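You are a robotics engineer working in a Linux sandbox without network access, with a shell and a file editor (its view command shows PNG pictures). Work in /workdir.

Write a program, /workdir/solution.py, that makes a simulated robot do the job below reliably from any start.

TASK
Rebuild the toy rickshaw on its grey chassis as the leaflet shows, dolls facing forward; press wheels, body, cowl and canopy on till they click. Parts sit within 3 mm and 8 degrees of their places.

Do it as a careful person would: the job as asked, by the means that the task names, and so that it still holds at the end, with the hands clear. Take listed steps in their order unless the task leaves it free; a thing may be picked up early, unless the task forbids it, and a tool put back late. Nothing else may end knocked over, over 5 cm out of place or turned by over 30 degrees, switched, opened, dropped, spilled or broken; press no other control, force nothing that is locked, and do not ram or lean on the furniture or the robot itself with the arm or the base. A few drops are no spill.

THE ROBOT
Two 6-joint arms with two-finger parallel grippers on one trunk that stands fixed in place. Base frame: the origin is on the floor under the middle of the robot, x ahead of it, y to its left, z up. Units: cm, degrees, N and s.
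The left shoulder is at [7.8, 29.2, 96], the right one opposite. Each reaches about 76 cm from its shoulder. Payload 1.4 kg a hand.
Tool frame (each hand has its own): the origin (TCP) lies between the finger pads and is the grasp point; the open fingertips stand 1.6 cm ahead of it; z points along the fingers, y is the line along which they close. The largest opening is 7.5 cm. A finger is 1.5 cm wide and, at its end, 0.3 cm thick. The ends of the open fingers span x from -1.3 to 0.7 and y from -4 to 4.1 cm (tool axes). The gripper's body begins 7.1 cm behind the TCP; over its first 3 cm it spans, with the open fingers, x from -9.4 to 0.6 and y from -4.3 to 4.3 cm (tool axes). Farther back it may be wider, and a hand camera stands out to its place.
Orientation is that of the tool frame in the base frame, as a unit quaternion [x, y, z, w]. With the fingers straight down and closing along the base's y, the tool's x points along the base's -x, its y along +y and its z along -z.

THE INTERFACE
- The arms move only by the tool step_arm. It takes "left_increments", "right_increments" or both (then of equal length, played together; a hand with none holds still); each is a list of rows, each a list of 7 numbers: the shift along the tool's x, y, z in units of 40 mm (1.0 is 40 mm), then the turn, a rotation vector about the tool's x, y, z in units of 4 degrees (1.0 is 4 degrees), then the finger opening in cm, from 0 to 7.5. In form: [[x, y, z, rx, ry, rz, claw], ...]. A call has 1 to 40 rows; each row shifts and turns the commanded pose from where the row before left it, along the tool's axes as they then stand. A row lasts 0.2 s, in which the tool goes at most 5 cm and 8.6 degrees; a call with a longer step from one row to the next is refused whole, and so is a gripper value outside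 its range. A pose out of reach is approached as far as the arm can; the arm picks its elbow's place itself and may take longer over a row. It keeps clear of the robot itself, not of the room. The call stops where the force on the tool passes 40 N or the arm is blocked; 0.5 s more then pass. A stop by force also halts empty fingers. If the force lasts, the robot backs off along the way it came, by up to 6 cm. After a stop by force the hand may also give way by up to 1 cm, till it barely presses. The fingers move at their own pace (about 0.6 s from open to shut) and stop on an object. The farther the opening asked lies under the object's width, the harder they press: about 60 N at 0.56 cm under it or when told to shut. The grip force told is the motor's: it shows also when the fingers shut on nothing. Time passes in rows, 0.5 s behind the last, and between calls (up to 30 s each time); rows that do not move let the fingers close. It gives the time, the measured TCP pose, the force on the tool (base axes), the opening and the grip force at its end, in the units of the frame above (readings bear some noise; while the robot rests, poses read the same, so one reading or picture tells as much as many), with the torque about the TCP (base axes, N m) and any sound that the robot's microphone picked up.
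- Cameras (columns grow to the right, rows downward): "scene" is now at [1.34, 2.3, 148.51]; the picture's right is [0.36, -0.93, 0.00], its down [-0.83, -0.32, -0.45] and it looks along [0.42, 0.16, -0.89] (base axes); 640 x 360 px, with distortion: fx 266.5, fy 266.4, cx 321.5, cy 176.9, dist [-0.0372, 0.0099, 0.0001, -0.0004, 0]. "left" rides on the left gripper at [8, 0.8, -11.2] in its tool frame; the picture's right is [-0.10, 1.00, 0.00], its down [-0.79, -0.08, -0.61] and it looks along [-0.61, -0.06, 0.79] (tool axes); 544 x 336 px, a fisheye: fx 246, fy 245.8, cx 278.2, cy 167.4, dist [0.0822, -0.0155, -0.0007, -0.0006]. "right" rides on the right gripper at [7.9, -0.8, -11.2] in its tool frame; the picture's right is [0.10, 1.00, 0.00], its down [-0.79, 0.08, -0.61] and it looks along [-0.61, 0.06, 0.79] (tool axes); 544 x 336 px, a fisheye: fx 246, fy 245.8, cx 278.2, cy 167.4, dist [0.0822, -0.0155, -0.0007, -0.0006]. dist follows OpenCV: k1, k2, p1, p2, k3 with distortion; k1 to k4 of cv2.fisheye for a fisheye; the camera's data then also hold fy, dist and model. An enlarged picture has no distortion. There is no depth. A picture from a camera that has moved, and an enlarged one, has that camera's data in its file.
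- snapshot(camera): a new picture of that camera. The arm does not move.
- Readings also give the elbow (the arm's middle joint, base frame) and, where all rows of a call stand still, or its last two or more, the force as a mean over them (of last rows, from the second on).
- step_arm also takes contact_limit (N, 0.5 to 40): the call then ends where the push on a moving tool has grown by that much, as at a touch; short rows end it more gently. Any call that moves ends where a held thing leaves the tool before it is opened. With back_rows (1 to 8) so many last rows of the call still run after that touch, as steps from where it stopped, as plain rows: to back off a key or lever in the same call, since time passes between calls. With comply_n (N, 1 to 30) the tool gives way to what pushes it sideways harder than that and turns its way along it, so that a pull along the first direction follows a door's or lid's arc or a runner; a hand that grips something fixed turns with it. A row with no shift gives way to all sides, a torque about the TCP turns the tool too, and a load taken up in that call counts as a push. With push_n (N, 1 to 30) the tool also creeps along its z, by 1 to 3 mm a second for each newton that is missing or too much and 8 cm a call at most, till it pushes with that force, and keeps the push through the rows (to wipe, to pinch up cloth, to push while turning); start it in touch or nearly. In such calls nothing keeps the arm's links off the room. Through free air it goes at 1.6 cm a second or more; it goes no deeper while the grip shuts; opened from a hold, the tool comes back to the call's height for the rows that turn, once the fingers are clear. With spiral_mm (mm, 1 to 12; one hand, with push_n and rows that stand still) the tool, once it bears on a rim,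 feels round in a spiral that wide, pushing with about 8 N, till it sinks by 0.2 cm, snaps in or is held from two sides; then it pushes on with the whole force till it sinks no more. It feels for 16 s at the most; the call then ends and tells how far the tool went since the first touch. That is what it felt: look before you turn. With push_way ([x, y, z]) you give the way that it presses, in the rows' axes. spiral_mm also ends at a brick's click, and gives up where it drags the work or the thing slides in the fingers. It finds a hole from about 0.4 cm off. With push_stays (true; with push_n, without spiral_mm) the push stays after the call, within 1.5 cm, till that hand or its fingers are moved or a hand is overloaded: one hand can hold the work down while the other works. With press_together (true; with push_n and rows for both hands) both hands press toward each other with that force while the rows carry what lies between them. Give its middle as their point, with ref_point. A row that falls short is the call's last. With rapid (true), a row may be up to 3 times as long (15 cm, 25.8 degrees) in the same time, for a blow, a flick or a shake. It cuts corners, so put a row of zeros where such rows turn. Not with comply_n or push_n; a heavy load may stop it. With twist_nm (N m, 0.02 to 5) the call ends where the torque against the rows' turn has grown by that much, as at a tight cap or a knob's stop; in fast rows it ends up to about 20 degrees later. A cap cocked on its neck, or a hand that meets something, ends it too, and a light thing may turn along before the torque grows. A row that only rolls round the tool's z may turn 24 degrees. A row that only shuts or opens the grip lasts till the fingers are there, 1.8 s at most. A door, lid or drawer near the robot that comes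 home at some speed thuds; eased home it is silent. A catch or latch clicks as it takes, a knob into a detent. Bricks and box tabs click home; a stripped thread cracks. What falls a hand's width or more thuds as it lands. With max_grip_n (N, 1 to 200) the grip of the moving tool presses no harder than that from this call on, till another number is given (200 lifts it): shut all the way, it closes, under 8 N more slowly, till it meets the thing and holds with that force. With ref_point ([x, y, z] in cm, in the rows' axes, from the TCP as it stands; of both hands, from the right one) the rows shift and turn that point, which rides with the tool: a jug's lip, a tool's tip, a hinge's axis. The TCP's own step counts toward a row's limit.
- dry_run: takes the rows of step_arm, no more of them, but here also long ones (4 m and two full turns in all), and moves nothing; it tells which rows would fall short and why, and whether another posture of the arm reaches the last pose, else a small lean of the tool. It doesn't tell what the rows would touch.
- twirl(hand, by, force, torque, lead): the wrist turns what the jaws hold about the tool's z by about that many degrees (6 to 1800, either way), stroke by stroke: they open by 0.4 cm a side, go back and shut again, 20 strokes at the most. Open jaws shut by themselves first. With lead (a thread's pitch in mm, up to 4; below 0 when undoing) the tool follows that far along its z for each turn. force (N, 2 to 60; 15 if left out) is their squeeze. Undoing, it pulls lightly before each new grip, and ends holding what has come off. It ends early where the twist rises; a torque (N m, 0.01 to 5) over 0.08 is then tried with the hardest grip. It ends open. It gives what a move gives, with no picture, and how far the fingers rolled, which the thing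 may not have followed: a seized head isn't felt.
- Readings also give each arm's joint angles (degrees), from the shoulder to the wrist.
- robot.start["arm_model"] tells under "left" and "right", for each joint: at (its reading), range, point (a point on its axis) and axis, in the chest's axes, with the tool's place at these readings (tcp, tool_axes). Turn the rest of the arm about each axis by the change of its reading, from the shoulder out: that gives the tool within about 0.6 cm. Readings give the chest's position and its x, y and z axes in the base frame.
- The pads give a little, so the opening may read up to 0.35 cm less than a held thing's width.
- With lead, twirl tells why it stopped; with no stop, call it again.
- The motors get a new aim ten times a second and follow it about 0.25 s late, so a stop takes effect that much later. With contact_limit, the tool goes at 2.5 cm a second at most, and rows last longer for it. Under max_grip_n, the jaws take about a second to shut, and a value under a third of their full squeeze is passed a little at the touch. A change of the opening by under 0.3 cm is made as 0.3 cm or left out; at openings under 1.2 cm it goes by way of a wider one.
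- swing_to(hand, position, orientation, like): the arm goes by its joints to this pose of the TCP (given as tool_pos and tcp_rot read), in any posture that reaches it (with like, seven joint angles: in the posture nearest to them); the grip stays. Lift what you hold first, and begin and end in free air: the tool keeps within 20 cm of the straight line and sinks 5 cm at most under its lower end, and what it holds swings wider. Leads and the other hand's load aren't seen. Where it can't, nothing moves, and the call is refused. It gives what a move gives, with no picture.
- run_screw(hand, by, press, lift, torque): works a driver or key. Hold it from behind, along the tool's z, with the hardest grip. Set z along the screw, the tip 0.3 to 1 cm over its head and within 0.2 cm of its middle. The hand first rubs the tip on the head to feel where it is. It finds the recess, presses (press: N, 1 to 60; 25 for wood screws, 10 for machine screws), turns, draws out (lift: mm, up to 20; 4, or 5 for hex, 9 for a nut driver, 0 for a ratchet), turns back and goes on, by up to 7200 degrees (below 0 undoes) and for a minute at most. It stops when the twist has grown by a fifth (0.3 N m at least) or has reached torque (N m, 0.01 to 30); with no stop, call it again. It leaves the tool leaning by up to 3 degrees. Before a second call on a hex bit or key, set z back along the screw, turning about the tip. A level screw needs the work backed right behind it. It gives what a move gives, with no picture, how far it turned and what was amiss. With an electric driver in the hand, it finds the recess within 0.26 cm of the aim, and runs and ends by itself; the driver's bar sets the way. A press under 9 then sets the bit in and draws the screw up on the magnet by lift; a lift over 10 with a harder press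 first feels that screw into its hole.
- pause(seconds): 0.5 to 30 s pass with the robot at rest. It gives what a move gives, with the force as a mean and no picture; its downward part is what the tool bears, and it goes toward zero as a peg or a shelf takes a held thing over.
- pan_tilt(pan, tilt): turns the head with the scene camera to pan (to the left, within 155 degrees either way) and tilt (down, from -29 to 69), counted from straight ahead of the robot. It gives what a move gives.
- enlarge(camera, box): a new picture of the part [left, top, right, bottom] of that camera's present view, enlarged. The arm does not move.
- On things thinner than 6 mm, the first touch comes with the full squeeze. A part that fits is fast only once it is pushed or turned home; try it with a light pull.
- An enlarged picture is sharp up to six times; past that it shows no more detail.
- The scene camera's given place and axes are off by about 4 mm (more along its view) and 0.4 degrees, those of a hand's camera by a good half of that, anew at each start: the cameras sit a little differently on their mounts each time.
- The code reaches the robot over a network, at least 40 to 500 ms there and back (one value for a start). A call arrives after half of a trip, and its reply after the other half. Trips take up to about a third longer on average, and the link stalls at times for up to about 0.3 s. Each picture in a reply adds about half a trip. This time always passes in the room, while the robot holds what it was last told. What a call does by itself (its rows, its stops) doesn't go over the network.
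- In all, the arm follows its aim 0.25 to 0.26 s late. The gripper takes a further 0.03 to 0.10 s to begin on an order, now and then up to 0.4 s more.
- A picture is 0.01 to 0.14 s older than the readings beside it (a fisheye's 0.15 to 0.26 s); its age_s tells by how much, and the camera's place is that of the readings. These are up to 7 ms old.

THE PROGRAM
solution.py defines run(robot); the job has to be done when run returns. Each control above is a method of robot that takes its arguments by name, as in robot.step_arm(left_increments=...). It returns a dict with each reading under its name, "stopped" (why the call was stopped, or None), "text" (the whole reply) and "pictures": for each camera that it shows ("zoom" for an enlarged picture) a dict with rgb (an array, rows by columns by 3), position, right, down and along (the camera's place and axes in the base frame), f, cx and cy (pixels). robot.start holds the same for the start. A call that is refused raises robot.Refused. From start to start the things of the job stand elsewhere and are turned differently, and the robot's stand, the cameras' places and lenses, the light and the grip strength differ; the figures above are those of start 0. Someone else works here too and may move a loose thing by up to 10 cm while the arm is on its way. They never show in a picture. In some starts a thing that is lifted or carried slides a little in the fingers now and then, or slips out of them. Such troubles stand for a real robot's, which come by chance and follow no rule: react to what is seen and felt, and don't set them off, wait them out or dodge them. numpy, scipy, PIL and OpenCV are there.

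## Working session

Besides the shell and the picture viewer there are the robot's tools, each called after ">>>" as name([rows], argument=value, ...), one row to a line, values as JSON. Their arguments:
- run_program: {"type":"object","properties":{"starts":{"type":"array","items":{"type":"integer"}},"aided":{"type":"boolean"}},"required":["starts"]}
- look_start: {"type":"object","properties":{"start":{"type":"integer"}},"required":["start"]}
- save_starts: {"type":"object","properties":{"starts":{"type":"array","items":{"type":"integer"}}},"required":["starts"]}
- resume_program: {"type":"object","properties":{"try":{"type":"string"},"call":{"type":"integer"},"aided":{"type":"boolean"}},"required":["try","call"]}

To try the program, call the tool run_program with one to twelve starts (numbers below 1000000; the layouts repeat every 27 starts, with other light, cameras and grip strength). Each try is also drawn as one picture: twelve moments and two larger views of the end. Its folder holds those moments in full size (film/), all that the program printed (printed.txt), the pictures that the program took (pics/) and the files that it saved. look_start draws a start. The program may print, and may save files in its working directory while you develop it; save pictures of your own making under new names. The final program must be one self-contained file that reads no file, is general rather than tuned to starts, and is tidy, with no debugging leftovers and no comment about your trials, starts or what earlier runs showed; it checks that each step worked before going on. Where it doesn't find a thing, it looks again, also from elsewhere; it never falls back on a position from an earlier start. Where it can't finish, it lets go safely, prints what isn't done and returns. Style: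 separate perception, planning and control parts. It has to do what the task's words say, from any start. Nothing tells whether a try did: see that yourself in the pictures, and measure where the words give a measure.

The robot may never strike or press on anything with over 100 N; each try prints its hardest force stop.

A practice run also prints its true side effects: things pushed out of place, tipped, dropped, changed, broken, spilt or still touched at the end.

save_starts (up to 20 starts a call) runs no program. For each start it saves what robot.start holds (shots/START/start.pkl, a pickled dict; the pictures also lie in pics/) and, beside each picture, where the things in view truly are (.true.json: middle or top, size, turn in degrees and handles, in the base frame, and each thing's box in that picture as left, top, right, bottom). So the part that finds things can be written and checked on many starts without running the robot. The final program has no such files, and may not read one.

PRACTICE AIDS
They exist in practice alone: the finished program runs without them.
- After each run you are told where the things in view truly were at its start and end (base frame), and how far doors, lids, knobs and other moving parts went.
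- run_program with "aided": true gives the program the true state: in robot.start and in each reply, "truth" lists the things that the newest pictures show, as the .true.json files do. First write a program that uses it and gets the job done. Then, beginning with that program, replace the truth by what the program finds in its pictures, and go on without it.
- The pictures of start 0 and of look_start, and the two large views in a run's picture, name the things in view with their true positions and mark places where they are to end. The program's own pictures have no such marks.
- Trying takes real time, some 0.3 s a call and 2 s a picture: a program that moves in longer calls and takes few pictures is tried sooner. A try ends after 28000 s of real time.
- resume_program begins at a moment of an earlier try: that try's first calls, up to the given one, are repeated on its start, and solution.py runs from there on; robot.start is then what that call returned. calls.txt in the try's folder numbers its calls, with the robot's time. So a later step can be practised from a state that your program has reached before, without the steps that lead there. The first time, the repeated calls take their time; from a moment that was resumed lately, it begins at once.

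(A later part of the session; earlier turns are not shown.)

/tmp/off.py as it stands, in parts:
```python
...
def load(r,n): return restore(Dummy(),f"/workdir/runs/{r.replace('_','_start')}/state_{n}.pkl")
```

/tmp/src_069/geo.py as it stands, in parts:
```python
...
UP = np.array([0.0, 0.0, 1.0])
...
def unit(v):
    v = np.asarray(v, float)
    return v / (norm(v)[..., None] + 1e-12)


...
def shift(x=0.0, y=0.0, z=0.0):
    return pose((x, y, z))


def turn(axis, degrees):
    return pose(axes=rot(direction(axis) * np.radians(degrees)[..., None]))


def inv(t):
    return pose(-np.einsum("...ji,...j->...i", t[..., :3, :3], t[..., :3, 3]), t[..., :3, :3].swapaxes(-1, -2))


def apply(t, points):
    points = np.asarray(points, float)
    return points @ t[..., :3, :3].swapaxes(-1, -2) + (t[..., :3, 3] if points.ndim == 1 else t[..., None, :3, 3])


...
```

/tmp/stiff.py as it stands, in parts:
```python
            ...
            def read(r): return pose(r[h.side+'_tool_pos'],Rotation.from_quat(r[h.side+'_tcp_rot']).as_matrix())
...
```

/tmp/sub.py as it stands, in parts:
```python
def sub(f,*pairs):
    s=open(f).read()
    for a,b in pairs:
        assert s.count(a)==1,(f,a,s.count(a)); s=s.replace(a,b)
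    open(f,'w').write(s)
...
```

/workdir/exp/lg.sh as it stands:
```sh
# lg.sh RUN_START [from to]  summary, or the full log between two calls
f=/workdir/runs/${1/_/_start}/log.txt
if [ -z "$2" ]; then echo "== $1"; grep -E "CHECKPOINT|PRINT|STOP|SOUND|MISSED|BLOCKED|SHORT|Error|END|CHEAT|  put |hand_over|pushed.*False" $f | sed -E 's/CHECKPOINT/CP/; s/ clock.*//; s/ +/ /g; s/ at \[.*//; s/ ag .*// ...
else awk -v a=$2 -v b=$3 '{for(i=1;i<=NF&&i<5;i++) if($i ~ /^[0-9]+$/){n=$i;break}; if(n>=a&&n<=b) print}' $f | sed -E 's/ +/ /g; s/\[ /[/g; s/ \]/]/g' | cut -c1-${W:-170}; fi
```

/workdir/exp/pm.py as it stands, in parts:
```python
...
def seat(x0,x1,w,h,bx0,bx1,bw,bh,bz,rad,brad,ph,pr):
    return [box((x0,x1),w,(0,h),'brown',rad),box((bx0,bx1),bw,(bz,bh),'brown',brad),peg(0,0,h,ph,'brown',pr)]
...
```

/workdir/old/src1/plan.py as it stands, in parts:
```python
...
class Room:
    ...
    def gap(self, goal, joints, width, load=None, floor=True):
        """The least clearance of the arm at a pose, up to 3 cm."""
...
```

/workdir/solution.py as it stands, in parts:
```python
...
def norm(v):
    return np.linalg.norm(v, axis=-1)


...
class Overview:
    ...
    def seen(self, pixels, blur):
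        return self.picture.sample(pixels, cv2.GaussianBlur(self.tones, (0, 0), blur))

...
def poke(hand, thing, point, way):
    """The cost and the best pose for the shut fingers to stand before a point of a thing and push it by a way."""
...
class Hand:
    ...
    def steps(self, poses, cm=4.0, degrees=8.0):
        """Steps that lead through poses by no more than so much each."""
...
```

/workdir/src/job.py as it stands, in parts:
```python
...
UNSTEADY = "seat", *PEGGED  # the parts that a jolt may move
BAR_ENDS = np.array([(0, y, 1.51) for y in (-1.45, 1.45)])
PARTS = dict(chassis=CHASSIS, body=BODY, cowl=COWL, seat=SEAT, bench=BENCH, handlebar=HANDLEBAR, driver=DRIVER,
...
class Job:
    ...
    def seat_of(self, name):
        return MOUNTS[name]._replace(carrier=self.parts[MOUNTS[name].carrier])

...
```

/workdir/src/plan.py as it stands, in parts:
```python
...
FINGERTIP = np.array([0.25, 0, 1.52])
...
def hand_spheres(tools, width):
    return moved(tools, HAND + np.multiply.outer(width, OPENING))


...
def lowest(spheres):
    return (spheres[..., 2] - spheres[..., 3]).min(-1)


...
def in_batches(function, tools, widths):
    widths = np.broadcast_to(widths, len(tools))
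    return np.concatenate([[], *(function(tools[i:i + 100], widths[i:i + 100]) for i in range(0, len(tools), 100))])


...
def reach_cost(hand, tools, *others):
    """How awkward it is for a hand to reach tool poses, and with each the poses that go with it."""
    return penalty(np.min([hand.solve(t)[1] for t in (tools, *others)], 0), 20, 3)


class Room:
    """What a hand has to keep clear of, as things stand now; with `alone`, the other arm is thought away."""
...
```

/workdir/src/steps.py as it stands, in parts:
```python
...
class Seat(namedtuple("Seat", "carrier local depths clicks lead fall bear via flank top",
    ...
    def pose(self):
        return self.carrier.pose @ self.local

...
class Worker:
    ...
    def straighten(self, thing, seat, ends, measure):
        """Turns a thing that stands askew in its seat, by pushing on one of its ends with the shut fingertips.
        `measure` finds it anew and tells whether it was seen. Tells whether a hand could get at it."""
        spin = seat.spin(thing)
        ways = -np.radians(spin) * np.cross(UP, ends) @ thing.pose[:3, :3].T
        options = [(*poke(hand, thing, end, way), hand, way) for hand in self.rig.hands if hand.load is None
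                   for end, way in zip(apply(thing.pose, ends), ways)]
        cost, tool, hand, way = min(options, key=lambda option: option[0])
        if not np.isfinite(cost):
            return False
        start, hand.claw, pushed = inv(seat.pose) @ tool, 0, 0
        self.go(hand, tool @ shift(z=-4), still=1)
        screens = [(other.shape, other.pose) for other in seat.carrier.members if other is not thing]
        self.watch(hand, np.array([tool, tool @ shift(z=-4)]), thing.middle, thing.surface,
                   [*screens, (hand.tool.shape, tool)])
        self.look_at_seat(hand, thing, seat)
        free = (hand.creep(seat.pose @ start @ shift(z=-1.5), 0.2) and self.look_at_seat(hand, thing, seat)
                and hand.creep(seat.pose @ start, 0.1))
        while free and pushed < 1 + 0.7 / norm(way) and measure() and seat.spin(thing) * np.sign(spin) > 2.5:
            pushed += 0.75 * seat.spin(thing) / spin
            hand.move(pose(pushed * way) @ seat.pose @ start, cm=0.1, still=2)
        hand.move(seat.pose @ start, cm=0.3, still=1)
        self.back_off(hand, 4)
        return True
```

```bash
cd /workdir && sed -n 101,116p src/parts.py; cat > /tmp/p1.py <<'E'
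exec(open('/tmp/off.py').read())
job=load('069_97',864)
from plan import *
from job import *
import time
thing=job.parts['handlebar']; seat=job.seat_of('handlebar')
spin=seat.spin(thing); print(spin)
ch=job.chassis
hand=job.rig.hands[0]
for r,over in ((1.45,0.3),(1.7,0.3),(1.7,0.15),(1.8,0.3)):
    ends=np.array([(0,-r,1.51)])
    ways = -np.radians(spin) * np.cross(UP, ends) @ thing.pose[:3, :3].T
    point,way=apply(thing.pose,ends)[0],ways[0]
    t0=time.time()
    along, room, random = unit(way), Room(hand, [thing], alone=True), np.random.default_rng(0)
    N=6000
    axes = (turn("z", random.uniform(0, 360, N)) @ turn("y", random.uniform(100, 175, N)) @ turn("z", random.uniform(0, 360, N)))
    axes = axes[np.abs(axes[:, :3, 2] @ along - 0.2) < 0.6]
    axes = axes[axes[:,:3,2]@ch.pose[:3,1]>0.2]
    tips = point + over * unit(np.cross(along, np.cross(axes[:, :3, 2], along))) - 0.5 * along
    tools = pose(tips) @ axes @ shift(*-FINGERTIP)
    rc = reach_cost(hand, tools, tools @ shift(z=-4))
    rc2 = reach_cost(job.rig.hands[1], tools, tools @ shift(z=-4))
    for _ in range(4):
        gaps = in_batches(lambda some, width: thing.shape.gap(thing.pose, hand_spheres(some, width)), tools, 0.0)
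        tools = pose(np.outer(np.minimum(gaps - 0.2, 0), along)) @ tools
    ok=gaps>=0.15
    G=[]
    for stage in (tools, pose(way + 0.2 * along) @ tools, tools @ shift(z=-2)):
        G.append([in_batches(lambda some,w:m.shape.gap(m.pose,hand_spheres(some,w)),stage,0.0) for m in (ch,job.parts['driver'])]+[lowest(hand_spheres(stage,0.0))-job.rig.level])
    G=np.array(G); g=G.min((0,1))
    print(r,over, len(tools), 'reach',np.isfinite(rc).sum(), 'free',(ok&(g>0.12)).sum(),'both',(ok&(g>0.12)&np.isfinite(rc)).sum(),(ok&(g>0.12)&np.isfinite(rc2)).sum(), 'best gap',np.round(g[ok].max(),2), time.time()-t0)
    for i in np.argsort(-np.where(ok,g,-9))[:4]:
        t=inv(ch.pose)@tools[i]
        print('   ',np.round(G[:,:,i].ravel(),2),'z',np.round(t[:3,2],2),'y',np.round(t[:3,1],2),'x',np.round(t[:3,0],2),'tip',np.round(apply(t,FINGERTIP),2),rc[i].round(1),rc2[i].round(1))
E
time timeout 300 python /tmp/p1.py
```

```text
CANOPY = Shape([
    Solid([*(p for a in QUARTER for p in roof_rib(-5.05 - 1.59 * np.cos(a), 4, 4.42 + 1.19 * np.sin(a))),
           *roof_rib(-2.55, 4, 5.61)], "orange"),
    Solid([*roof_rib(-2.55, 4.86, 5.61), *roof_rib(4.9, 4.86, 5.61), *roof_rib(6.17, 4.75, 5.42)], "orange"),
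    box((-6.64, -6.35), 2.6, (0, 4), "orange"), box((-6.66, -6.64), 1.4, (2.17, 3.57), "lead"),
    slab([(6.35 - 0.107 * z - back, z) for z in (0.67, 4.52) for back in (0, 0.05)], 2.13, "clear", trust=0),
    screen_frame(0, 0.67, 2.13), screen_frame(4.52, 5, 2.13), bevelled((-2.65, -0.85), 0.4, (5.61, 6.4), "orange"),
    *mirrored(box((-6.64, -2.55), (2.6, 2.85), (0, 4), "orange"), screen_frame(0, 5, (2.13, 2.5)))],
    [((-1.0, 0, 4.85), "y", 5.65, 1.5), ((-3.2, 0, 4.0), "y", 5.65, 0), ((2.5, 0, 4.85), "y", 5.65, 3.6),
     ((-1.75, 0, 6.0), "x", 1.8, 2.5), ((-1.75, 0, 6.0), "y", 0.8, 2.5),
     *(((-4.3, y, 2.8), "z", 5.61, 3) for y in (-1.7, 1.7))])
SUITCASE = Shape([box(1.9, 1.3, (0, 1.59), "blue", 0.1), box((1.24, 1.58), 1.315, (0.06, 1.62), "strap"),
                  box((-1.58, -1.24), 1.315, (0.06, 1.62), "strap")],
                 [*(((0, 0, z), axis, width, cost) for axis, width in (("y", 2.6), ("x", 3.8))
                    for z, cost in ((0.85, 0), (1.38, 4))),
                  ((0, 0, 0.795), "z", 1.59, 1)], alike=2)
-26.53092704296892
1.45 0.3 1247 reach 554 free 0 both 0 0 best gap 0.11 4.935510873794556
    [0.15 0.11 0.95 0.31 0.55 0.97 0.54 0.8  1.95] z [ 0.59  0.63 -0.5 ] y [ 0.8  -0.52  0.3 ] x [0.07 0.58 0.81] tip [ 9.95 -0.68  5.26] 1.8 inf
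    [0.7  0.09 0.5  0.29 0.73 0.51 1.07 1.18 1.34] z [ 0.41  0.81 -0.42] y [ 0.9  -0.43  0.05] x [0.14 0.4  0.91] tip [ 9.86 -0.62  5.28] 0.3 inf
    [0.11 0.06 2.54 0.15 0.62 2.56 0.41 0.97 3.71] z [ 0.43  0.69 -0.58] y [ 0.78 -0.61 -0.15] x [0.46 0.39 0.8 ] tip [ 9.89 -0.67  5.23] 0.0 inf
    [0.05 0.05 3.15 0.44 0.6  3.16 0.42 1.03 4.42] z [ 0.22  0.74 -0.63] y [ 0.85 -0.46 -0.25] x [0.48 0.48 0.73] tip [ 9.79 -0.63  5.22] 0.8 inf
1.7 0.3 1247 reach 554 free 12 both 11 0 best gap 0.23 4.987837791442871
    [0.33 0.23 0.95 0.55 0.76 0.97 0.59 1.03 1.95] z [ 0.59  0.63 -0.5 ] y [ 0.8  -0.52  0.3 ] x [0.07 0.58 0.81] tip [ 9.86 -0.91  5.26] 1.9 inf
    [0.72 0.23 0.5  0.37 0.8  0.51 1.11 1.41 1.33] z [ 0.41  0.81 -0.42] y [ 0.9  -0.43  0.05] x [0.14 0.4  0.91] tip [ 9.75 -0.85  5.28] 0.2 inf
    [0.27 0.2  4.42 0.41 0.71 4.43 0.45 1.14 5.79] z [ 0.19  0.7  -0.69] y [ 0.97 -0.24  0.02] x [0.15 0.67 0.73] tip [ 9.66 -0.86  5.2 ] 2.5 inf
    [0.29 0.19 3.15 0.44 0.83 3.16 0.58 1.27 4.42] z [ 0.22  0.74 -0.63] y [ 0.85 -0.46 -0.25] x [0.48 0.48 0.73] tip [ 9.71 -0.87  5.22] 0.7 inf
1.7 0.15 1247 reach 553 free 29 both 24 0 best gap 0.34 5.825268030166626
    [0.78 0.34 0.56 0.5  0.83 0.58 1.12 1.56 1.4 ] z [ 0.41  0.81 -0.42] y [ 0.9  -0.43  0.05] x [0.14 0.4  0.91] tip [ 9.74 -0.99  5.35] 0.2 inf
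    [0.37 0.3  3.24 0.45 0.78 3.26 0.48 1.38 4.51] z [ 0.22  0.74 -0.63] y [ 0.85 -0.46 -0.25] x [0.48 0.48 0.73] tip [ 9.67 -0.98  5.31] 0.7 inf
    [0.77 0.29 2.32 0.61 0.78 2.34 0.85 1.48 3.41] z [ 0.24  0.81 -0.54] y [ 0.95 -0.31 -0.05] x [0.21 0.5  0.84] tip [ 9.63 -0.95  5.33] 1.1 inf
    [0.82 0.27 1.57 0.56 0.8  1.58 1.02 1.55 2.55] z [ 0.24  0.84 -0.49] y [ 0.95 -0.31 -0.06] x [0.2  0.45 0.87] tip [ 9.62 -0.94  5.33] 1.0 inf
1.8 0.3 1247 reach 554 free 22 both 20 0 best gap 0.31 5.17517352104187
    [0.33 0.31 0.95 0.55 0.76 0.97 0.59 1.12 1.95] z [ 0.59  0.63 -0.5 ] y [ 0.8  -0.52  0.3 ] x [0.07 0.58 0.81] tip [ 9.81 -1.    5.25] 2.0 inf
    [0.75 0.27 0.5  0.43 0.89 0.51 1.12 1.5  1.33] z [ 0.41  0.81 -0.42] y [ 0.9  -0.43  0.05] x [0.14 0.4  0.91] tip [ 9.71 -0.94  5.28] 0.2 inf
    [0.38 0.25 3.15 0.45 0.84 3.16 0.58 1.36 4.42] z [ 0.22  0.74 -0.63] y [ 0.85 -0.46 -0.25] x [0.48 0.48 0.73] tip [ 9.66 -0.96  5.22] 0.7 inf
    [0.67 0.24 1.   0.51 0.89 1.02 1.09 1.5  1.97] z [ 0.25  0.84 -0.48] y [ 0.97 -0.19  0.17] x [-0.05  0.51  0.86] tip [ 9.61 -0.9   5.26] 1.7 inf
real	0m23.467s
user	0m20.798s
sys	0m2.590s
```

```bash
cd /workdir && cat > /tmp/e.py <<'E'
exec(open('/tmp/sub.py').read())
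sub('src/job.py',("BAR_ENDS = np.array([(0, y, 1.51) for y in (-1.45, 1.45)])","BAR_ENDS = np.array([(0, y, 1.51) for y in (-1.85, -1.45, 1.45, 1.85)])"))
sub('src/steps.py',("""        options = [(*poke(hand, thing, end, way), hand, way) for hand in self.rig.hands if hand.load is None
                   for end, way in zip(apply(thing.pose, ends), ways)]
        cost, tool, hand, way = min(options, key=lambda option: option[0])
""","""        options = [(*poke(hand, thing, apply(thing.pose, end), way), hand, way, norm(end[:2]))
                   for hand in self.rig.hands if hand.load is None for end, way in zip(ends, ways)]
        cost, tool, hand, way, _ = min(options, key=lambda option: option[0] + 4 * option[-1])
"""),
('''by pushing on one of its ends with the shut fingertips.
        `measure` finds it anew''','''by pushing with the shut fingertips on one of some points
        at its ends, and rather on an inner one. `measure` finds it anew'''),
(''' and tells whether it was seen. Tells whether a hand could get at it."""''',''' and tells whether it was seen.
        Tells whether a hand could get at it."""'''))
E
python /tmp/e.py; grep -n "def straighten" -A10 src/steps.py; sed "s|%PLAN%|{}|; s|%ARGS%|state='/workdir/runs/069_start97/state_864.pkl',cap=1500|" /tmp/sab.py > solution.py; tail -5 solution.py
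```

```text
530:    def straighten(self, thing, seat, ends, measure):
531-        """Turns a thing that stands askew in its seat, by pushing with the shut fingertips on one of some points
532-        at its ends, and rather on an inner one. `measure` finds it anew and tells whether it was seen.
533-        Tells whether a hand could get at it."""
534-        spin = seat.spin(thing)
535-        ways = -np.radians(spin) * np.cross(UP, ends) @ thing.pose[:3, :3].T
536-        options = [(*poke(hand, thing, apply(thing.pose, end), way), hand, way, norm(end[:2]))
537-                   for hand in self.rig.hands if hand.load is None for end, way in zip(ends, ways)]
538-        cost, tool, hand, way, _ = min(options, key=lambda option: option[0] + 4 * option[-1])
539-        if not np.isfinite(cost):
540-            return False
        raise Trouble('sabotage')
    Worker.insert=insert
def run(robot):
    sabotage(int(abs(robot.start['right_tool_pos'][0])*1000))
    harness.main(robot,state='/workdir/runs/069_start97/state_864.pkl',cap=1500)
```

>>> resume_program(try="069_start97", call=864, aided=true)

```text
start 97: the program ran to its end; ended at 1340 s after 67 calls; force stops 0; side effects: none; picture: runs/070_start97/film.png
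truly, at the start (base frame, cm): rickshaw chassis middle [47.8, 7.0, 75.0], turned 69.0 degrees; rear bench middle [48.2, 32.5, 76.4], turned -98.0 degrees; passenger doll middle [47.2, 24.6, 76.4], turned -98.0 degrees; driver seat middle [37.6, -8.1, 76.0], turned -88.0 degrees; driver doll middle [36.4, -18.6, 76.4], turned 73.0 degrees; toy suitcase middle [42.3, -32.3, 75.2], turned -161.0 degrees; rickshaw wheel middle [39.8, 45.2, 74.9], turned -98.0 degrees; rickshaw wheel middle [38.9, 38.3, 74.9], turned -98.0 degrees; rickshaw wheel middle [38.0, 31.4, 74.9], turned -98.0 degrees; rickshaw wheel middle [37.0, 24.4, 74.9], turned -98.0 degrees; rear body middle [49.5, 42.1, 76.0], turned -98.0 degrees; front cowl middle [47.8, -9.0, 75.7], turned -88.0 degrees; rickshaw canopy middle [48.3, -24.6, 77.6], turned -88.0 degrees; cream parts tray middle [44.2, 34.1, 74.7], turned -98.0 degrees; white parts tray middle [43.1, -19.0, 74.8], turned -88.0 degrees
truly, at the end (base frame, cm): rickshaw chassis middle [35.3, 6.2, 76.0], turned -177.0 degrees; rear bench middle [41.0, 6.5, 79.1], turned -177.0 degrees; passenger doll middle [40.6, 6.5, 80.4], turned -174.0 degrees; driver seat middle [34.2, 6.2, 77.8], turned -177.0 degrees; driver doll middle [34.0, 6.2, 80.2], turned -176.0 degrees; handlebar middle [31.8, 6.1, 79.4], turned -174.0 degrees; toy suitcase middle [38.4, 6.3, 85.3], turned 2.0 degrees; rickshaw wheel middle [28.2, 6.8, 75.7], turned 3.0 degrees; rickshaw wheel middle [28.3, 4.9, 75.7], turned 3.0 degrees; rickshaw wheel middle [39.9, 9.5, 75.7], turned -177.0 degrees; rickshaw wheel middle [40.2, 3.4, 75.7], turned 3.0 degrees; rear body middle [39.4, 6.4, 77.8], turned -177.0 degrees; front cowl middle [29.8, 5.9, 77.6], turned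 -177.0 degrees; rickshaw canopy middle [36.6, 6.3, 82.1], turned -177.0 degrees; cream parts tray middle [44.2, 34.6, 74.7], turned -97.0 degrees; white parts tray middle [43.1, -19.0, 74.8], turned -88.0 degrees
```

```bash
cd /workdir; W=150 bash exp/lg.sh 070_97 0 9999 | grep -v "hidden\| chassis " | head -60; cat runs/070_start97/printed.txt | tail -5
```

```text
CHECKPOINT straighten_the_handlebar call 864 clock 1193.0 cpu 3
 make_way 864 right
 get_free 864 right
 view 867 right True [42.83 -13.55 84.31]
 see 868 l handlebar ag 1.00 ext 2 sur 0.4 [0.03 -0.1 0.02 0.03 0.13 0.05]
 see 869 r handlebar ag 0.89 ext 9 sur 1.0 [0. 0.02 -0.01 -0.75 -0.22 0.01]
 BAR 869 True -26.5 tip [-2.69 -3.79 3.79] sea [-0.2 -0.1 -0.] y0 ben y0 han y-27 dri y1 pas y3 can y0
 see 871 l handlebar ag 0.89 ext 2 sur 0.2 [0. -0.01 0. 0.01 -0. -0.04]
 see 872 r handlebar ag 0.89 ext 9 sur 0.6 [0. -0. 0.01 -0.15 -0.14 0.02]
 BAR 872 True -26.6 tip [-1.76 -2.16 2.21] sea [-0.2 -0.1 -0.] y0 ben y0 han y-27 dri y1 pas y3 can y0
 see 877 r handlebar ag 0.88 ext 9 sur 0.3 [0. -0. 0.01 -0.09 -0.01 0.53]
 verify 877 handlebar True 1.00/1 0.88/9 0.88/9 1.00/1
 see 880 r handlebar ag 0.90 ext 9 sur 1.2 [0.02 0.01 0. -0.19 0.05 6.14]
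 verify 880 handlebar True 1.00/1 0.90/9 0.90/9 1.00/1
 see 883 r handlebar ag 0.79 ext 6 sur 0.7 [0.03 -0.01 0. 0.37 -0.47 23.78]
 verify 883 handlebar True 0.00/0 0.43/8 0.00/0 0.79/6
 see 887 r handlebar ag 0.80 ext 7 sur 0.6 [0.02 -0.01 0.01 -0.04 -0.06 -0.07]
 see 887 l handlebar ag 0.92 ext 3 sur 0.6 [0. -0.03 -0.01 0.11 -0.2 -0.34]
 verify 887 handlebar True 1.00/3 0.80/7 0.80/7 0.92/3
 see 887 r seat ag 0.88 ext 6 sur 0.5 [0. -0. 0.01 -0.19 0.17 0.15]
 see 887 l seat ag 0.80 ext 4 sur 0.7 [0.01 -0. -0. 0.01 0.01 0.09]
 verify 887 seat True 0.81/4 0.88/6 0.87/4 0.91/6
 see 887 r driver ag 0.96 ext 14 sur 0.5 [-0.01 -0.02 0. 0.28 -0.15 0.55]
 see 887 l driver ag 0.94 ext 2 sur 0.3 [0. -0.01 -0. 0.04 0.02 -0.]
 verify 887 driver True 0.93/2 0.96/14 0.96/14 0.94/2
 verify 887 passenger None 0.00/0 0.00/0
 SEATS 887 sea 0.05/1 ben 0.04/0 han 0.15/4 dri 0.03/1 pas 0.08/3 TRUE sea [-0.2 -0.1 -0.] y0 ben y0 han y3 dri y1 pas y3 can y0
CHECKPOINT mount_the_suitcase call 887 clock 1264.4 cpu 48
 take 887 suitcase right w 3.8 at [0. 0. 0.53] z [0. -0.31 -0.95] x [0. 0.95 -0.31] 
 see 889 r suitcase ag 0.97 ext 23 sur 1.1 [-0.24 -0.02 -0.01 -0.12 0.21 -0.03]
 see 891 r suitcase ag 0.97 ext 23 sur 2.2 [0.06 0.12 -0.01 -0.21 0.08 0.09]
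 grip 897 right 0 -> 3.71 60.2 [0. 0.3 0.2]
 see 899 r suitcase ag 0.99 ext 19 sur 0.5 [0.01 0.02 0.03 -0.52 -0.11 0.01]
 make_way 899 left
 get_free 899 left
 view 903 left True [25.08 29.61 97.63]
 see 904 r suitcase ag 1.00 ext 20 sur 0.3 [-0. 0.02 0. -0.24 -0. -0.01]
 see 905 l seat ag 0.97 ext 5 sur 1.7 [-0.11 0.12 -0.13 -0.01 -0.06 -0.07]
 see 905 l driver ag 0.78 ext 12 sur 0.4 [-0.01 0.01 -0.02 -0.06 0.03 -0.27]
 see 905 l bench MISSED ag 0.38 ext 2 sur 0.0 [0. -0. 0. -0. -0. -0.]
 see 905 l passenger ag 0.80 ext 5 sur 0.8 [0.03 0.03 0. -0.17 0.27 -0.12]
 see 905 l handlebar ag 0.67 ext 4 sur 0.5 [0.01 -0.01 0. 0.12 0.17 0.16]
 see 907 r suitcase ag 0.99 ext 20 sur 0.2 [-0. 0.01 -0. -0.1 0.01 0.01]
 see 908 l suitcase ag 0.97 ext 19 sur 1.1 [0.04 -0.01 0.04 0.24 0.21 0.14]
 see 910 r suitcase ag 1.00 ext 21 sur 0.2 [-0. 0. -0. -0.03 -0.01 -0.03]
 see 911 l suitcase ag 0.96 ext 20 sur 1.9 [0.02 -0.04 -0.06 0.11 0.04 0.01]
 push 915 suitcase off [0.04 -0.08 1.09 -0.14 0.07 0.1]
 916 [0.05 -0.08 0.98 -0.12 0.06 0.17] F [-0.19 0.21 0.2]
 917 [0.09 -0.04 0.75 -0.13 0.01 -0.18] F [-0.51 -0.37 1.8]
 918 [0.01 -0.12 0.69 -0.21 0.09 -0.21] F [0.6 -0.13 0.5]
 919 [0.02 -0.05 0.35 0.03 0.03 0.04] F [1.51 1.82 0.49]
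 920 [-0. -0.08 0.21 0.19 -0.13 0.11] F [0.19 1.59 0.7]
 921 [-0.02 -0.05 0.03 -0.14 0.34 -0.04] F [-1.35 0.48 3.81]
 922 [-0.02 -0.09 0.11 -0.47 0.45 -0.39] F [-1.93 -0.59 1.11]
 pushed 922 True
 grip 924 right 4.8 -> 4.79 0.1 [-0.7 -1.5 0.1]
 see 927 r suitcase ag 0.99 ext 24 sur 1.0 [-0.04 0.02 0.01 0.13 0. -0.55]
 see 927 l suitcase ag 0.99 ext 24 sur 1.6 [-0.01 0. 0.06 0.09 0.08 -0.06]
 verify 927 suitcase True 0.99/24 0.99/24 0.99/24 0.99/24
 see 927 r seat ag 0.68 ext 6 sur 0.8 [-0.1 0.18 -0.03 -0.72 2.09 0.73]
```

```bash
cd /workdir && python exp/build.py /workdir/solution.py | tail -5; cp solution.py /tmp/built_071.py; rm -rf /tmp/src_071; cp -r src /tmp/src_071; python -c "import solution; print('ok')"; python -m pyflakes solution.py 2>&1 | head; wc solution.py; awk 'length>120' solution.py | wc -l; cat exp/fk.sh; df -h /workdir | tail -1
```

```text
UNDEFINED roll top
UNDEFINED n top
UNDEFINED dip top
UNDEFINED azimuth top
unused []
ok
python3.13: No module named pyflakes
  3559  22934 195553 solution.py
0
cd /workdir
(OMP_NUM_THREADS=1 python exp/fake.py q 0 1 2 3 4 5 6 7 8 > /tmp/f1.txt 2>&1 &  OMP_NUM_THREADS=1 python exp/fake.py q 9 10 11 12 13 14 15 16 > /tmp/f2.txt 2>&1; wait); cat /tmp/f1.txt /tmp/f2.txt | sed 's/tL:wheel tL:wheel tL:wheel tL:wheel/4W/; s/chassis/ch/g; s/handlebar/hb/g; s/passenger/pas/g; s/suitcase/su/g; s/canopy/can/g; s/driver/drv/g'
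/dev/vda        252G   14G   68G  17% /
```

>>> run_program(starts=[17,18,19,20,21], aided=false)

```text
start 17: the program ran to its end; ended at 2343 s after 1783 calls; force stops 0; side effects: none; picture: runs/071_start17/film.png
truly, at the start (base frame, cm): rickshaw chassis middle [54.7, 16.6, 75.0], turned -149.0 degrees; rear bench middle [53.2, 44.2, 76.4], turned -92.0 degrees; passenger doll middle [52.9, 36.2, 76.4], turned -92.0 degrees; driver seat middle [41.9, 2.8, 76.0], turned -86.0 degrees; driver doll middle [47.5, -12.6, 76.4], turned 120.0 degrees; handlebar middle [38.9, -13.2, 74.9], turned 122.0 degrees; toy suitcase middle [43.0, -8.4, 75.2], turned -170.0 degrees; rickshaw wheel middle [43.6, 56.1, 74.9], turned -92.0 degrees; rickshaw wheel middle [43.4, 49.1, 74.9], turned -92.0 degrees; rickshaw wheel middle [43.1, 42.1, 74.9], turned -92.0 degrees; rickshaw wheel middle [42.9, 35.1, 74.9], turned -92.0 degrees; rear body middle [53.6, 53.8, 76.0], turned -92.0 degrees; front cowl middle [52.2, 2.2, 75.7], turned -86.0 degrees; rickshaw canopy middle [42.5, -24.7, 77.5], turned -105.0 degrees; white parts tray middle [47.8, -8.0, 74.8], turned -86.0 degrees; cream parts tray middle [49.0, 45.4, 74.7], turned -92.0 degrees
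truly, at the end (base frame, cm): rickshaw chassis middle [39.2, 15.9, 76.0], turned 5.0 degrees; rear bench middle [33.6, 15.5, 79.1], turned 5.0 degrees; passenger doll middle [34.0, 15.5, 80.4], turned 7.0 degrees; driver seat middle [40.3, 16.0, 77.8], turned 5.0 degrees; driver doll middle [40.4, 16.1, 80.2], turned 5.0 degrees; handlebar middle [42.7, 16.3, 79.4], turned -177.0 degrees; toy suitcase middle [36.2, 15.7, 85.3], turned -175.0 degrees; rickshaw wheel middle [46.3, 15.6, 75.7], turned -175.0 degrees; rickshaw wheel middle [46.2, 17.5, 75.7], turned -175.0 degrees; rickshaw wheel middle [34.8, 12.5, 75.7], turned 5.0 degrees; rickshaw wheel middle [34.3, 18.6, 75.7], turned 5.0 degrees; rear body middle [35.1, 15.6, 77.8], turned 5.0 degrees; front cowl middle [44.7, 16.4, 77.6], turned 5.0 degrees; rickshaw canopy middle [37.9, 15.8, 82.1], turned 5.0 degrees; cream parts tray middle [49.0, 45.4, 74.7], turned -92.0 degrees; white parts tray middle [47.8, -8.0, 74.8], turned -86.0 degrees
Trying to mount wheel 2: the wheel does not go home
Trying to mount wheel 2: the wheel does not go home
Trying to mount wheel 2: the wheel does not go home
Trying to mount wheel 2: the wheel does not go home
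Trying to mount wheel 2: the wheel does not go home
Trying to mount wheel 2: the wheel does not go home
Trying to mount the bench: the bench is not where it was
The rickshaw is built.

start 18: the program ran to its end; ended at 1024 s after 770 calls; force stops 0; side effects: none; picture: runs/071_start18/film.png
truly, at the start (base frame, cm): rickshaw chassis middle [49.5, 8.3, 75.0], turned -12.0 degrees; rear bench middle [49.0, 38.8, 76.4], turned -78.0 degrees; passenger doll middle [50.7, 31.0, 76.4], turned -78.0 degrees; driver seat middle [38.1, -3.7, 76.0], turned -90.0 degrees; driver doll middle [40.0, -20.4, 76.4], turned 59.0 degrees; handlebar middle [37.2, -12.2, 75.7], turned -35.0 degrees; toy suitcase middle [36.0, -22.9, 75.2], turned -99.0 degrees; rickshaw wheel middle [36.8, 48.0, 74.9], turned -78.0 degrees; rickshaw wheel middle [38.3, 41.1, 74.9], turned -78.0 degrees; rickshaw wheel middle [39.8, 34.3, 74.9], turned -78.0 degrees; rickshaw wheel middle [41.2, 27.4, 74.9], turned -78.0 degrees; rear body middle [47.0, 48.2, 76.0], turned -78.0 degrees; front cowl middle [48.4, -5.0, 75.7], turned -90.0 degrees; rickshaw canopy middle [48.2, -23.2, 77.6], turned 85.0 degrees; cream parts tray middle [44.7, 38.9, 74.7], turned -78.0 degrees; white parts tray middle [43.4, -14.8, 74.8], turned -90.0 degrees
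truly, at the end (base frame, cm): rickshaw chassis middle [34.4, 8.9, 76.0], turned 179.0 degrees; rear bench middle [40.1, 8.8, 79.1], turned 180.0 degrees; passenger doll middle [39.7, 8.8, 80.4], turned 176.0 degrees; driver seat middle [33.3, 8.9, 77.8], turned 179.0 degrees; driver doll middle [33.1, 8.9, 80.2], turned 179.0 degrees; handlebar middle [30.9, 8.9, 79.4], turned -1.0 degrees; toy suitcase middle [37.5, 8.8, 85.3], turned 180.0 degrees; rickshaw wheel middle [27.4, 10.0, 75.7], turned -1.0 degrees; rickshaw wheel middle [27.3, 8.0, 75.7], turned -1.0 degrees; rickshaw wheel middle [39.2, 11.9, 75.7], turned 179.0 degrees; rickshaw wheel middle [39.1, 5.8, 75.7], turned -1.0 degrees; rear body middle [38.6, 8.9, 77.8], turned 180.0 degrees; front cowl middle [28.9, 9.0, 77.6], turned 179.0 degrees; rickshaw canopy middle [35.7, 8.9, 82.1], turned 180.0 degrees; cream parts tray middle [44.7, 38.9, 74.7], turned -78.0 degrees; white parts tray middle [43.4, -14.8, 74.8], turned -90.0 degrees
The rickshaw is built.

start 19: the program ran to its end; ended at 992 s after 773 calls; force stops 0; side effects: none; picture: runs/071_start19/film.png
truly, at the start (base frame, cm): rickshaw chassis middle [39.1, -1.9, 75.0], turned -56.0 degrees; rear bench middle [53.1, 32.9, 76.4], turned -83.0 degrees; passenger doll middle [54.1, 24.9, 76.4], turned -83.0 degrees; driver seat middle [43.4, -16.6, 76.0], turned -95.0 degrees; driver doll middle [52.8, -24.0, 76.4], turned 112.0 degrees; handlebar middle [38.6, -26.9, 75.7], turned 96.0 degrees; toy suitcase middle [40.2, -32.6, 75.2], turned 149.0 degrees; rickshaw wheel middle [41.8, 43.0, 74.9], turned -83.0 degrees; rickshaw wheel middle [42.6, 36.1, 74.9], turned -83.0 degrees; rickshaw wheel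 middle [43.5, 29.2, 74.9], turned -83.0 degrees; rickshaw wheel middle [44.4, 22.2, 74.9], turned -83.0 degrees; rear body middle [51.9, 42.4, 76.0], turned -83.0 degrees; front cowl middle [53.4, -18.9, 75.7], turned -95.0 degrees; rickshaw canopy middle [47.9, -34.3, 77.6], turned 85.0 degrees; cream parts tray middle [48.8, 33.3, 74.7], turned -83.0 degrees; white parts tray middle [47.6, -28.2, 74.8], turned -95.0 degrees
truly, at the end (base frame, cm): rickshaw chassis middle [40.9, -1.8, 76.0], turned 178.0 degrees; rear bench middle [46.6, -2.0, 79.1], turned 178.0 degrees; passenger doll middle [46.3, -2.0, 80.4], turned 178.0 degrees; driver seat middle [39.8, -1.8, 77.8], turned 178.0 degrees; driver doll middle [39.6, -1.8, 80.2], turned 178.0 degrees; handlebar middle [37.5, -1.7, 79.3], turned 178.0 degrees; toy suitcase middle [43.9, -2.0, 85.3], turned 177.0 degrees; rickshaw wheel middle [33.9, -0.6, 75.7], turned 178.0 degrees; rickshaw wheel middle [33.8, -2.5, 75.7], turned 178.0 degrees; rickshaw wheel middle [45.8, 1.1, 75.7], turned 178.0 degrees; rickshaw wheel middle [45.5, -5.0, 75.7], turned -2.0 degrees; rear body middle [45.1, -2.0, 77.8], turned 178.0 degrees; front cowl middle [35.4, -1.6, 77.5], turned 179.0 degrees; rickshaw canopy middle [42.2, -1.9, 82.1], turned 178.0 degrees; cream parts tray middle [48.8, 33.3, 74.7], turned -83.0 degrees; white parts tray middle [47.6, -28.2, 74.8], turned -95.0 degrees
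The rickshaw is built.

start 20: the program ran to its end; ended at 1487 s after 1006 calls; force stops 0; side effects: none; picture: runs/071_start20/film.png
truly, at the start (base frame, cm): rickshaw chassis middle [46.3, 16.2, 75.0], turned 5.0 degrees; rear bench middle [59.1, 52.6, 76.4], turned -80.0 degrees; passenger doll middle [60.5, 44.7, 76.4], turned -80.0 degrees; driver seat middle [47.6, 4.4, 76.0], turned -94.0 degrees; driver doll middle [50.8, -5.5, 76.4], turned -177.0 degrees; toy suitcase middle [43.3, -13.4, 75.2], turned 135.0 degrees; rickshaw wheel middle [47.2, 62.2, 74.9], turned -80.0 degrees; rickshaw wheel middle [48.4, 55.3, 74.9], turned -80.0 degrees; rickshaw wheel middle [49.7, 48.4, 74.9], turned -80.0 degrees; rickshaw wheel middle [50.9, 41.5, 74.9], turned -80.0 degrees; rear body middle [57.4, 62.1, 76.0], turned -80.0 degrees; front cowl middle [57.7, 2.5, 75.7], turned -94.0 degrees; rickshaw canopy middle [56.7, -13.1, 77.6], turned -94.0 degrees; cream parts tray middle [54.8, 52.8, 74.7], turned -80.0 degrees
truly, at the end (base frame, cm): rickshaw chassis middle [44.7, 17.7, 76.0], turned -179.0 degrees; rear bench middle [50.3, 17.7, 79.1], turned -180.0 degrees; passenger doll middle [49.9, 17.8, 80.4], turned -180.0 degrees; driver seat middle [43.6, 17.7, 77.8], turned -179.0 degrees; driver doll middle [43.5, 17.7, 80.2], turned -179.0 degrees; handlebar middle [41.3, 17.6, 79.4], turned -179.0 degrees; toy suitcase middle [47.7, 17.7, 85.3], turned -180.0 degrees; rickshaw wheel middle [37.6, 18.6, 75.7], turned 0.0 degrees; rickshaw wheel middle [37.6, 16.6, 75.7], turned -179.0 degrees; rickshaw wheel middle [49.4, 20.8, 75.7], turned -180.0 degrees; rickshaw wheel middle [49.4, 14.6, 75.7], turned -179.0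 degrees; rear body middle [48.8, 17.7, 77.8], turned -179.0 degrees; front cowl middle [39.2, 17.6, 77.6], turned -179.0 degrees; rickshaw canopy middle [46.0, 17.7, 82.1], turned -179.0 degrees; cream parts tray middle [54.8, 52.8, 74.7], turned -80.0 degrees; white parts tray middle [52.1, -7.0, 74.8], turned -94.0 degrees
Trying to mount the passenger: the passenger slipped out of the left hand
Trying to mount the passenger: the passenger is not where it was
The rickshaw is built.

start 21: the program ran to its end; ended at 2360 s after 1134 calls; force stops 0; side effects: none; picture: runs/071_start21/film.png
truly, at the start (base frame, cm): rickshaw chassis middle [52.6, 20.8, 75.0], turned -176.0 degrees; rear bench middle [68.6, 42.5, 76.4], turned -95.0 degrees; passenger doll middle [67.9, 34.5, 76.4], turned -95.0 degrees; driver seat middle [57.7, -0.4, 76.0], turned -90.0 degrees; driver doll middle [66.8, -8.2, 76.4], turned 97.0 degrees; handlebar middle [76.4, -6.1, 75.3], turned -145.0 degrees; toy suitcase middle [55.4, -20.7, 75.2], turned -117.0 degrees; rickshaw wheel middle [59.8, 54.9, 74.9], turned -95.0 degrees; rickshaw wheel middle [59.1, 47.9, 74.9], turned -95.0 degrees; rickshaw wheel middle [58.4, 41.0, 74.9], turned -95.0 degrees; rickshaw wheel middle [57.8, 34.0, 74.9], turned -95.0 degrees; rear body middle [69.5, 52.1, 76.0], turned -95.0 degrees; front cowl middle [67.9, -1.7, 75.7], turned -90.0 degrees; rickshaw canopy middle [67.9, -17.3, 77.6], turned -90.0 degrees
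truly, at the end (base frame, cm): rickshaw chassis middle [54.1, 14.4, 76.0], turned -140.0 degrees; rear bench middle [68.6, 42.5, 76.4], turned -95.0 degrees; passenger doll middle [67.9, 34.5, 76.4], turned -95.0 degrees; driver seat middle [57.7, -0.4, 76.0], turned -90.0 degrees; driver doll middle [66.8, -8.2, 76.4], turned 97.0 degrees; handlebar middle [76.4, -6.1, 75.3], turned -145.0 degrees; toy suitcase middle [55.4, -20.7, 75.2], turned -117.0 degrees; rickshaw wheel middle [48.1, 10.6, 75.7], turned -140.0 degrees; rickshaw wheel middle [49.3, 9.1, 75.7], turned 40.0 degrees; rickshaw wheel middle [59.7, 15.1, 75.7], turned -140.0 degrees; rear body middle [57.3, 17.1, 77.8], turned -139.0 degrees; front cowl middle [67.9, -1.7, 75.7], turned -90.0 degrees; rickshaw canopy middle [67.9, -17.3, 77.6], turned -90.0 degrees
Trying to mount wheel 3: the hands can't meet
Trying to mount the cowl: no grasp of the cowl will do
Trying to mount the cowl: no grasp of the cowl will do
Trying to mount the cowl: no grasp of the cowl will do
Trying to mount the cowl: no grasp of the cowl will do
Trying to mount the cowl: no grasp of the cowl will do
Trying to mount the cowl: no grasp of the cowl will do
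Trying to mount the cowl: no grasp of the cowl will do
Not done: mount the cowl, mount the seat, mount the bench, mount the handlebar, mount the driver, mount the passenger, mount the canopy, mount the suitcase
```

```bash
cd /workdir; ls runs/071_start21 runs/071_start21/film; ls runs/071_start21/pics | wc -l; ls shots | tr '\n' ' '; head -c 600 runs/071_start21/calls.txt
```

```text
runs/071_start21:
calls.txt
film
film.png
pics
printed.txt
solution.py

runs/071_start21/film:
00_0s.png
01_47s.png
02_102s.png
03_223s.png
04_358s.png
05_556s.png
06_776s.png
07_958s.png
08_1180s.png
09_1619s.png
10_2003s.png
11_2360s.png
1446
0 1 10 11 12 13 14 15 16 2 3 4 5 6 7 8 9 1 0.3 s enlarge
2 1.2 s enlarge
3 6.4 s step_arm
4 7.0 s enlarge
5 12.7 s enlarge
6 16.7 s enlarge
7 18.2 s enlarge
8 20.4 s enlarge
9 21.9 s enlarge
10 23.2 s enlarge
11 25.3 s enlarge
12 27.6 s enlarge
13 29.1 s enlarge
14 30.5 s enlarge
15 32.1 s enlarge
16 34.9 s enlarge
17 37.3 s enlarge
18 39.8 s enlarge
19 41.3 s enlarge
20 42.6 s enlarge
21 44.5 s enlarge
22 45.8 s enlarge
23 46.9 s enlarge
24 52.1 s step_arm
25 52.6 s enlarge
26 57.6 s enlarge
27 58.6 s enlarge
28 59.5 s enlarge
29 61.4 s enlarge
30 62.3 s enlarge
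31 64.1 s enlarge
32 65.0 s enlarge
33 67.1 s enlarge
34 68.3 s enlarge
```

View /workdir/runs/071_start21/film.png

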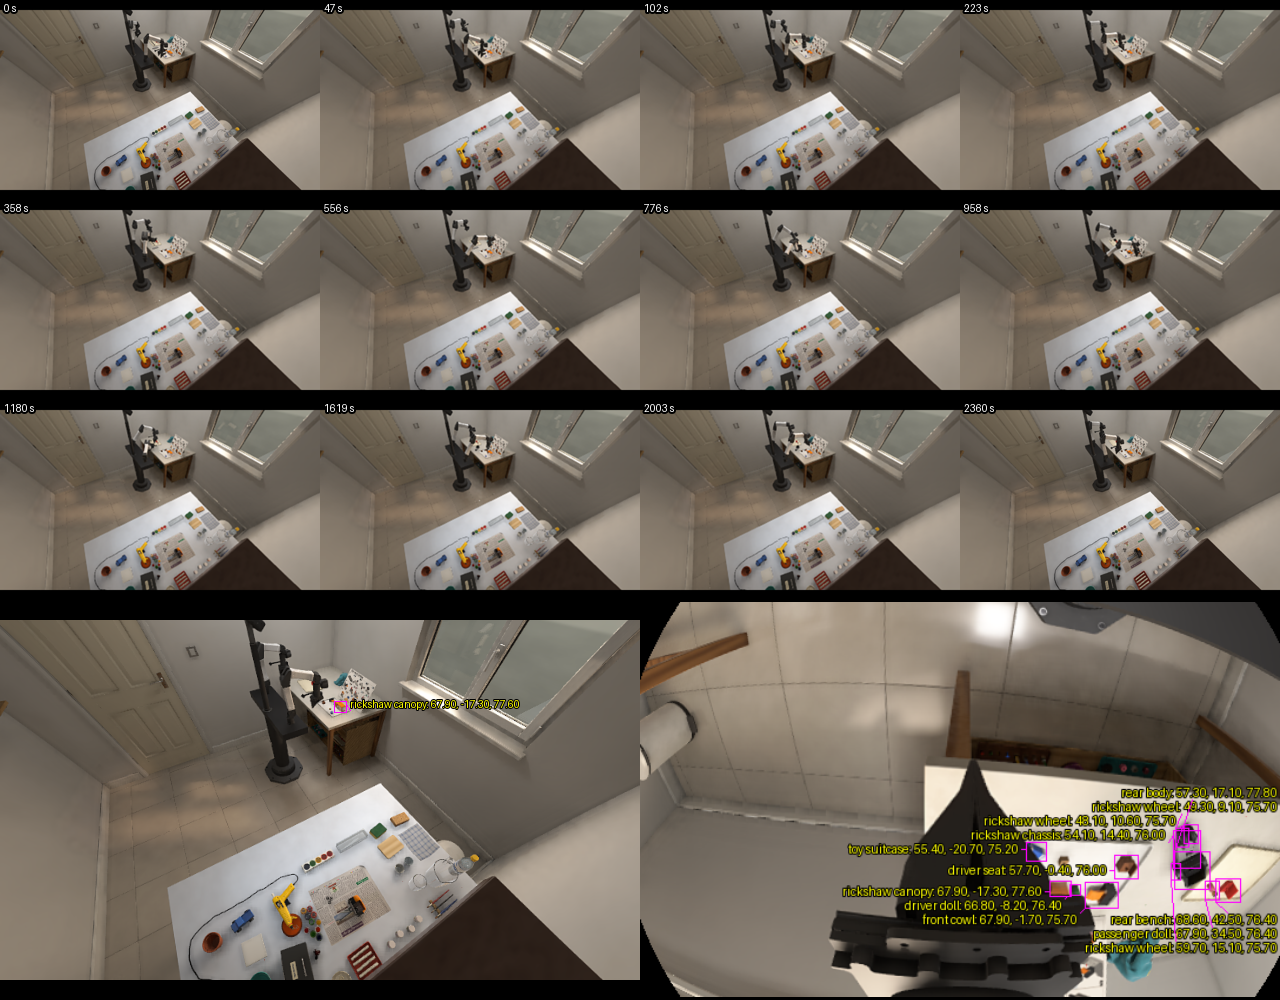

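>>> save_starts(starts=[17,18,19,20,21])

```text
shots/17: start.pkl, pics/000_scene.true.json, pics/000_right.true.json, pics/000_left.true.json
shots/18: start.pkl, pics/000_scene.true.json, pics/000_right.true.json, pics/000_left.true.json
shots/19: start.pkl, pics/000_scene.true.json, pics/000_right.true.json, pics/000_left.true.json
shots/20: start.pkl, pics/000_scene.true.json, pics/000_right.true.json, pics/000_left.true.json
shots/21: start.pkl, pics/000_scene.true.json, pics/000_right.true.json, pics/000_left.true.json
```

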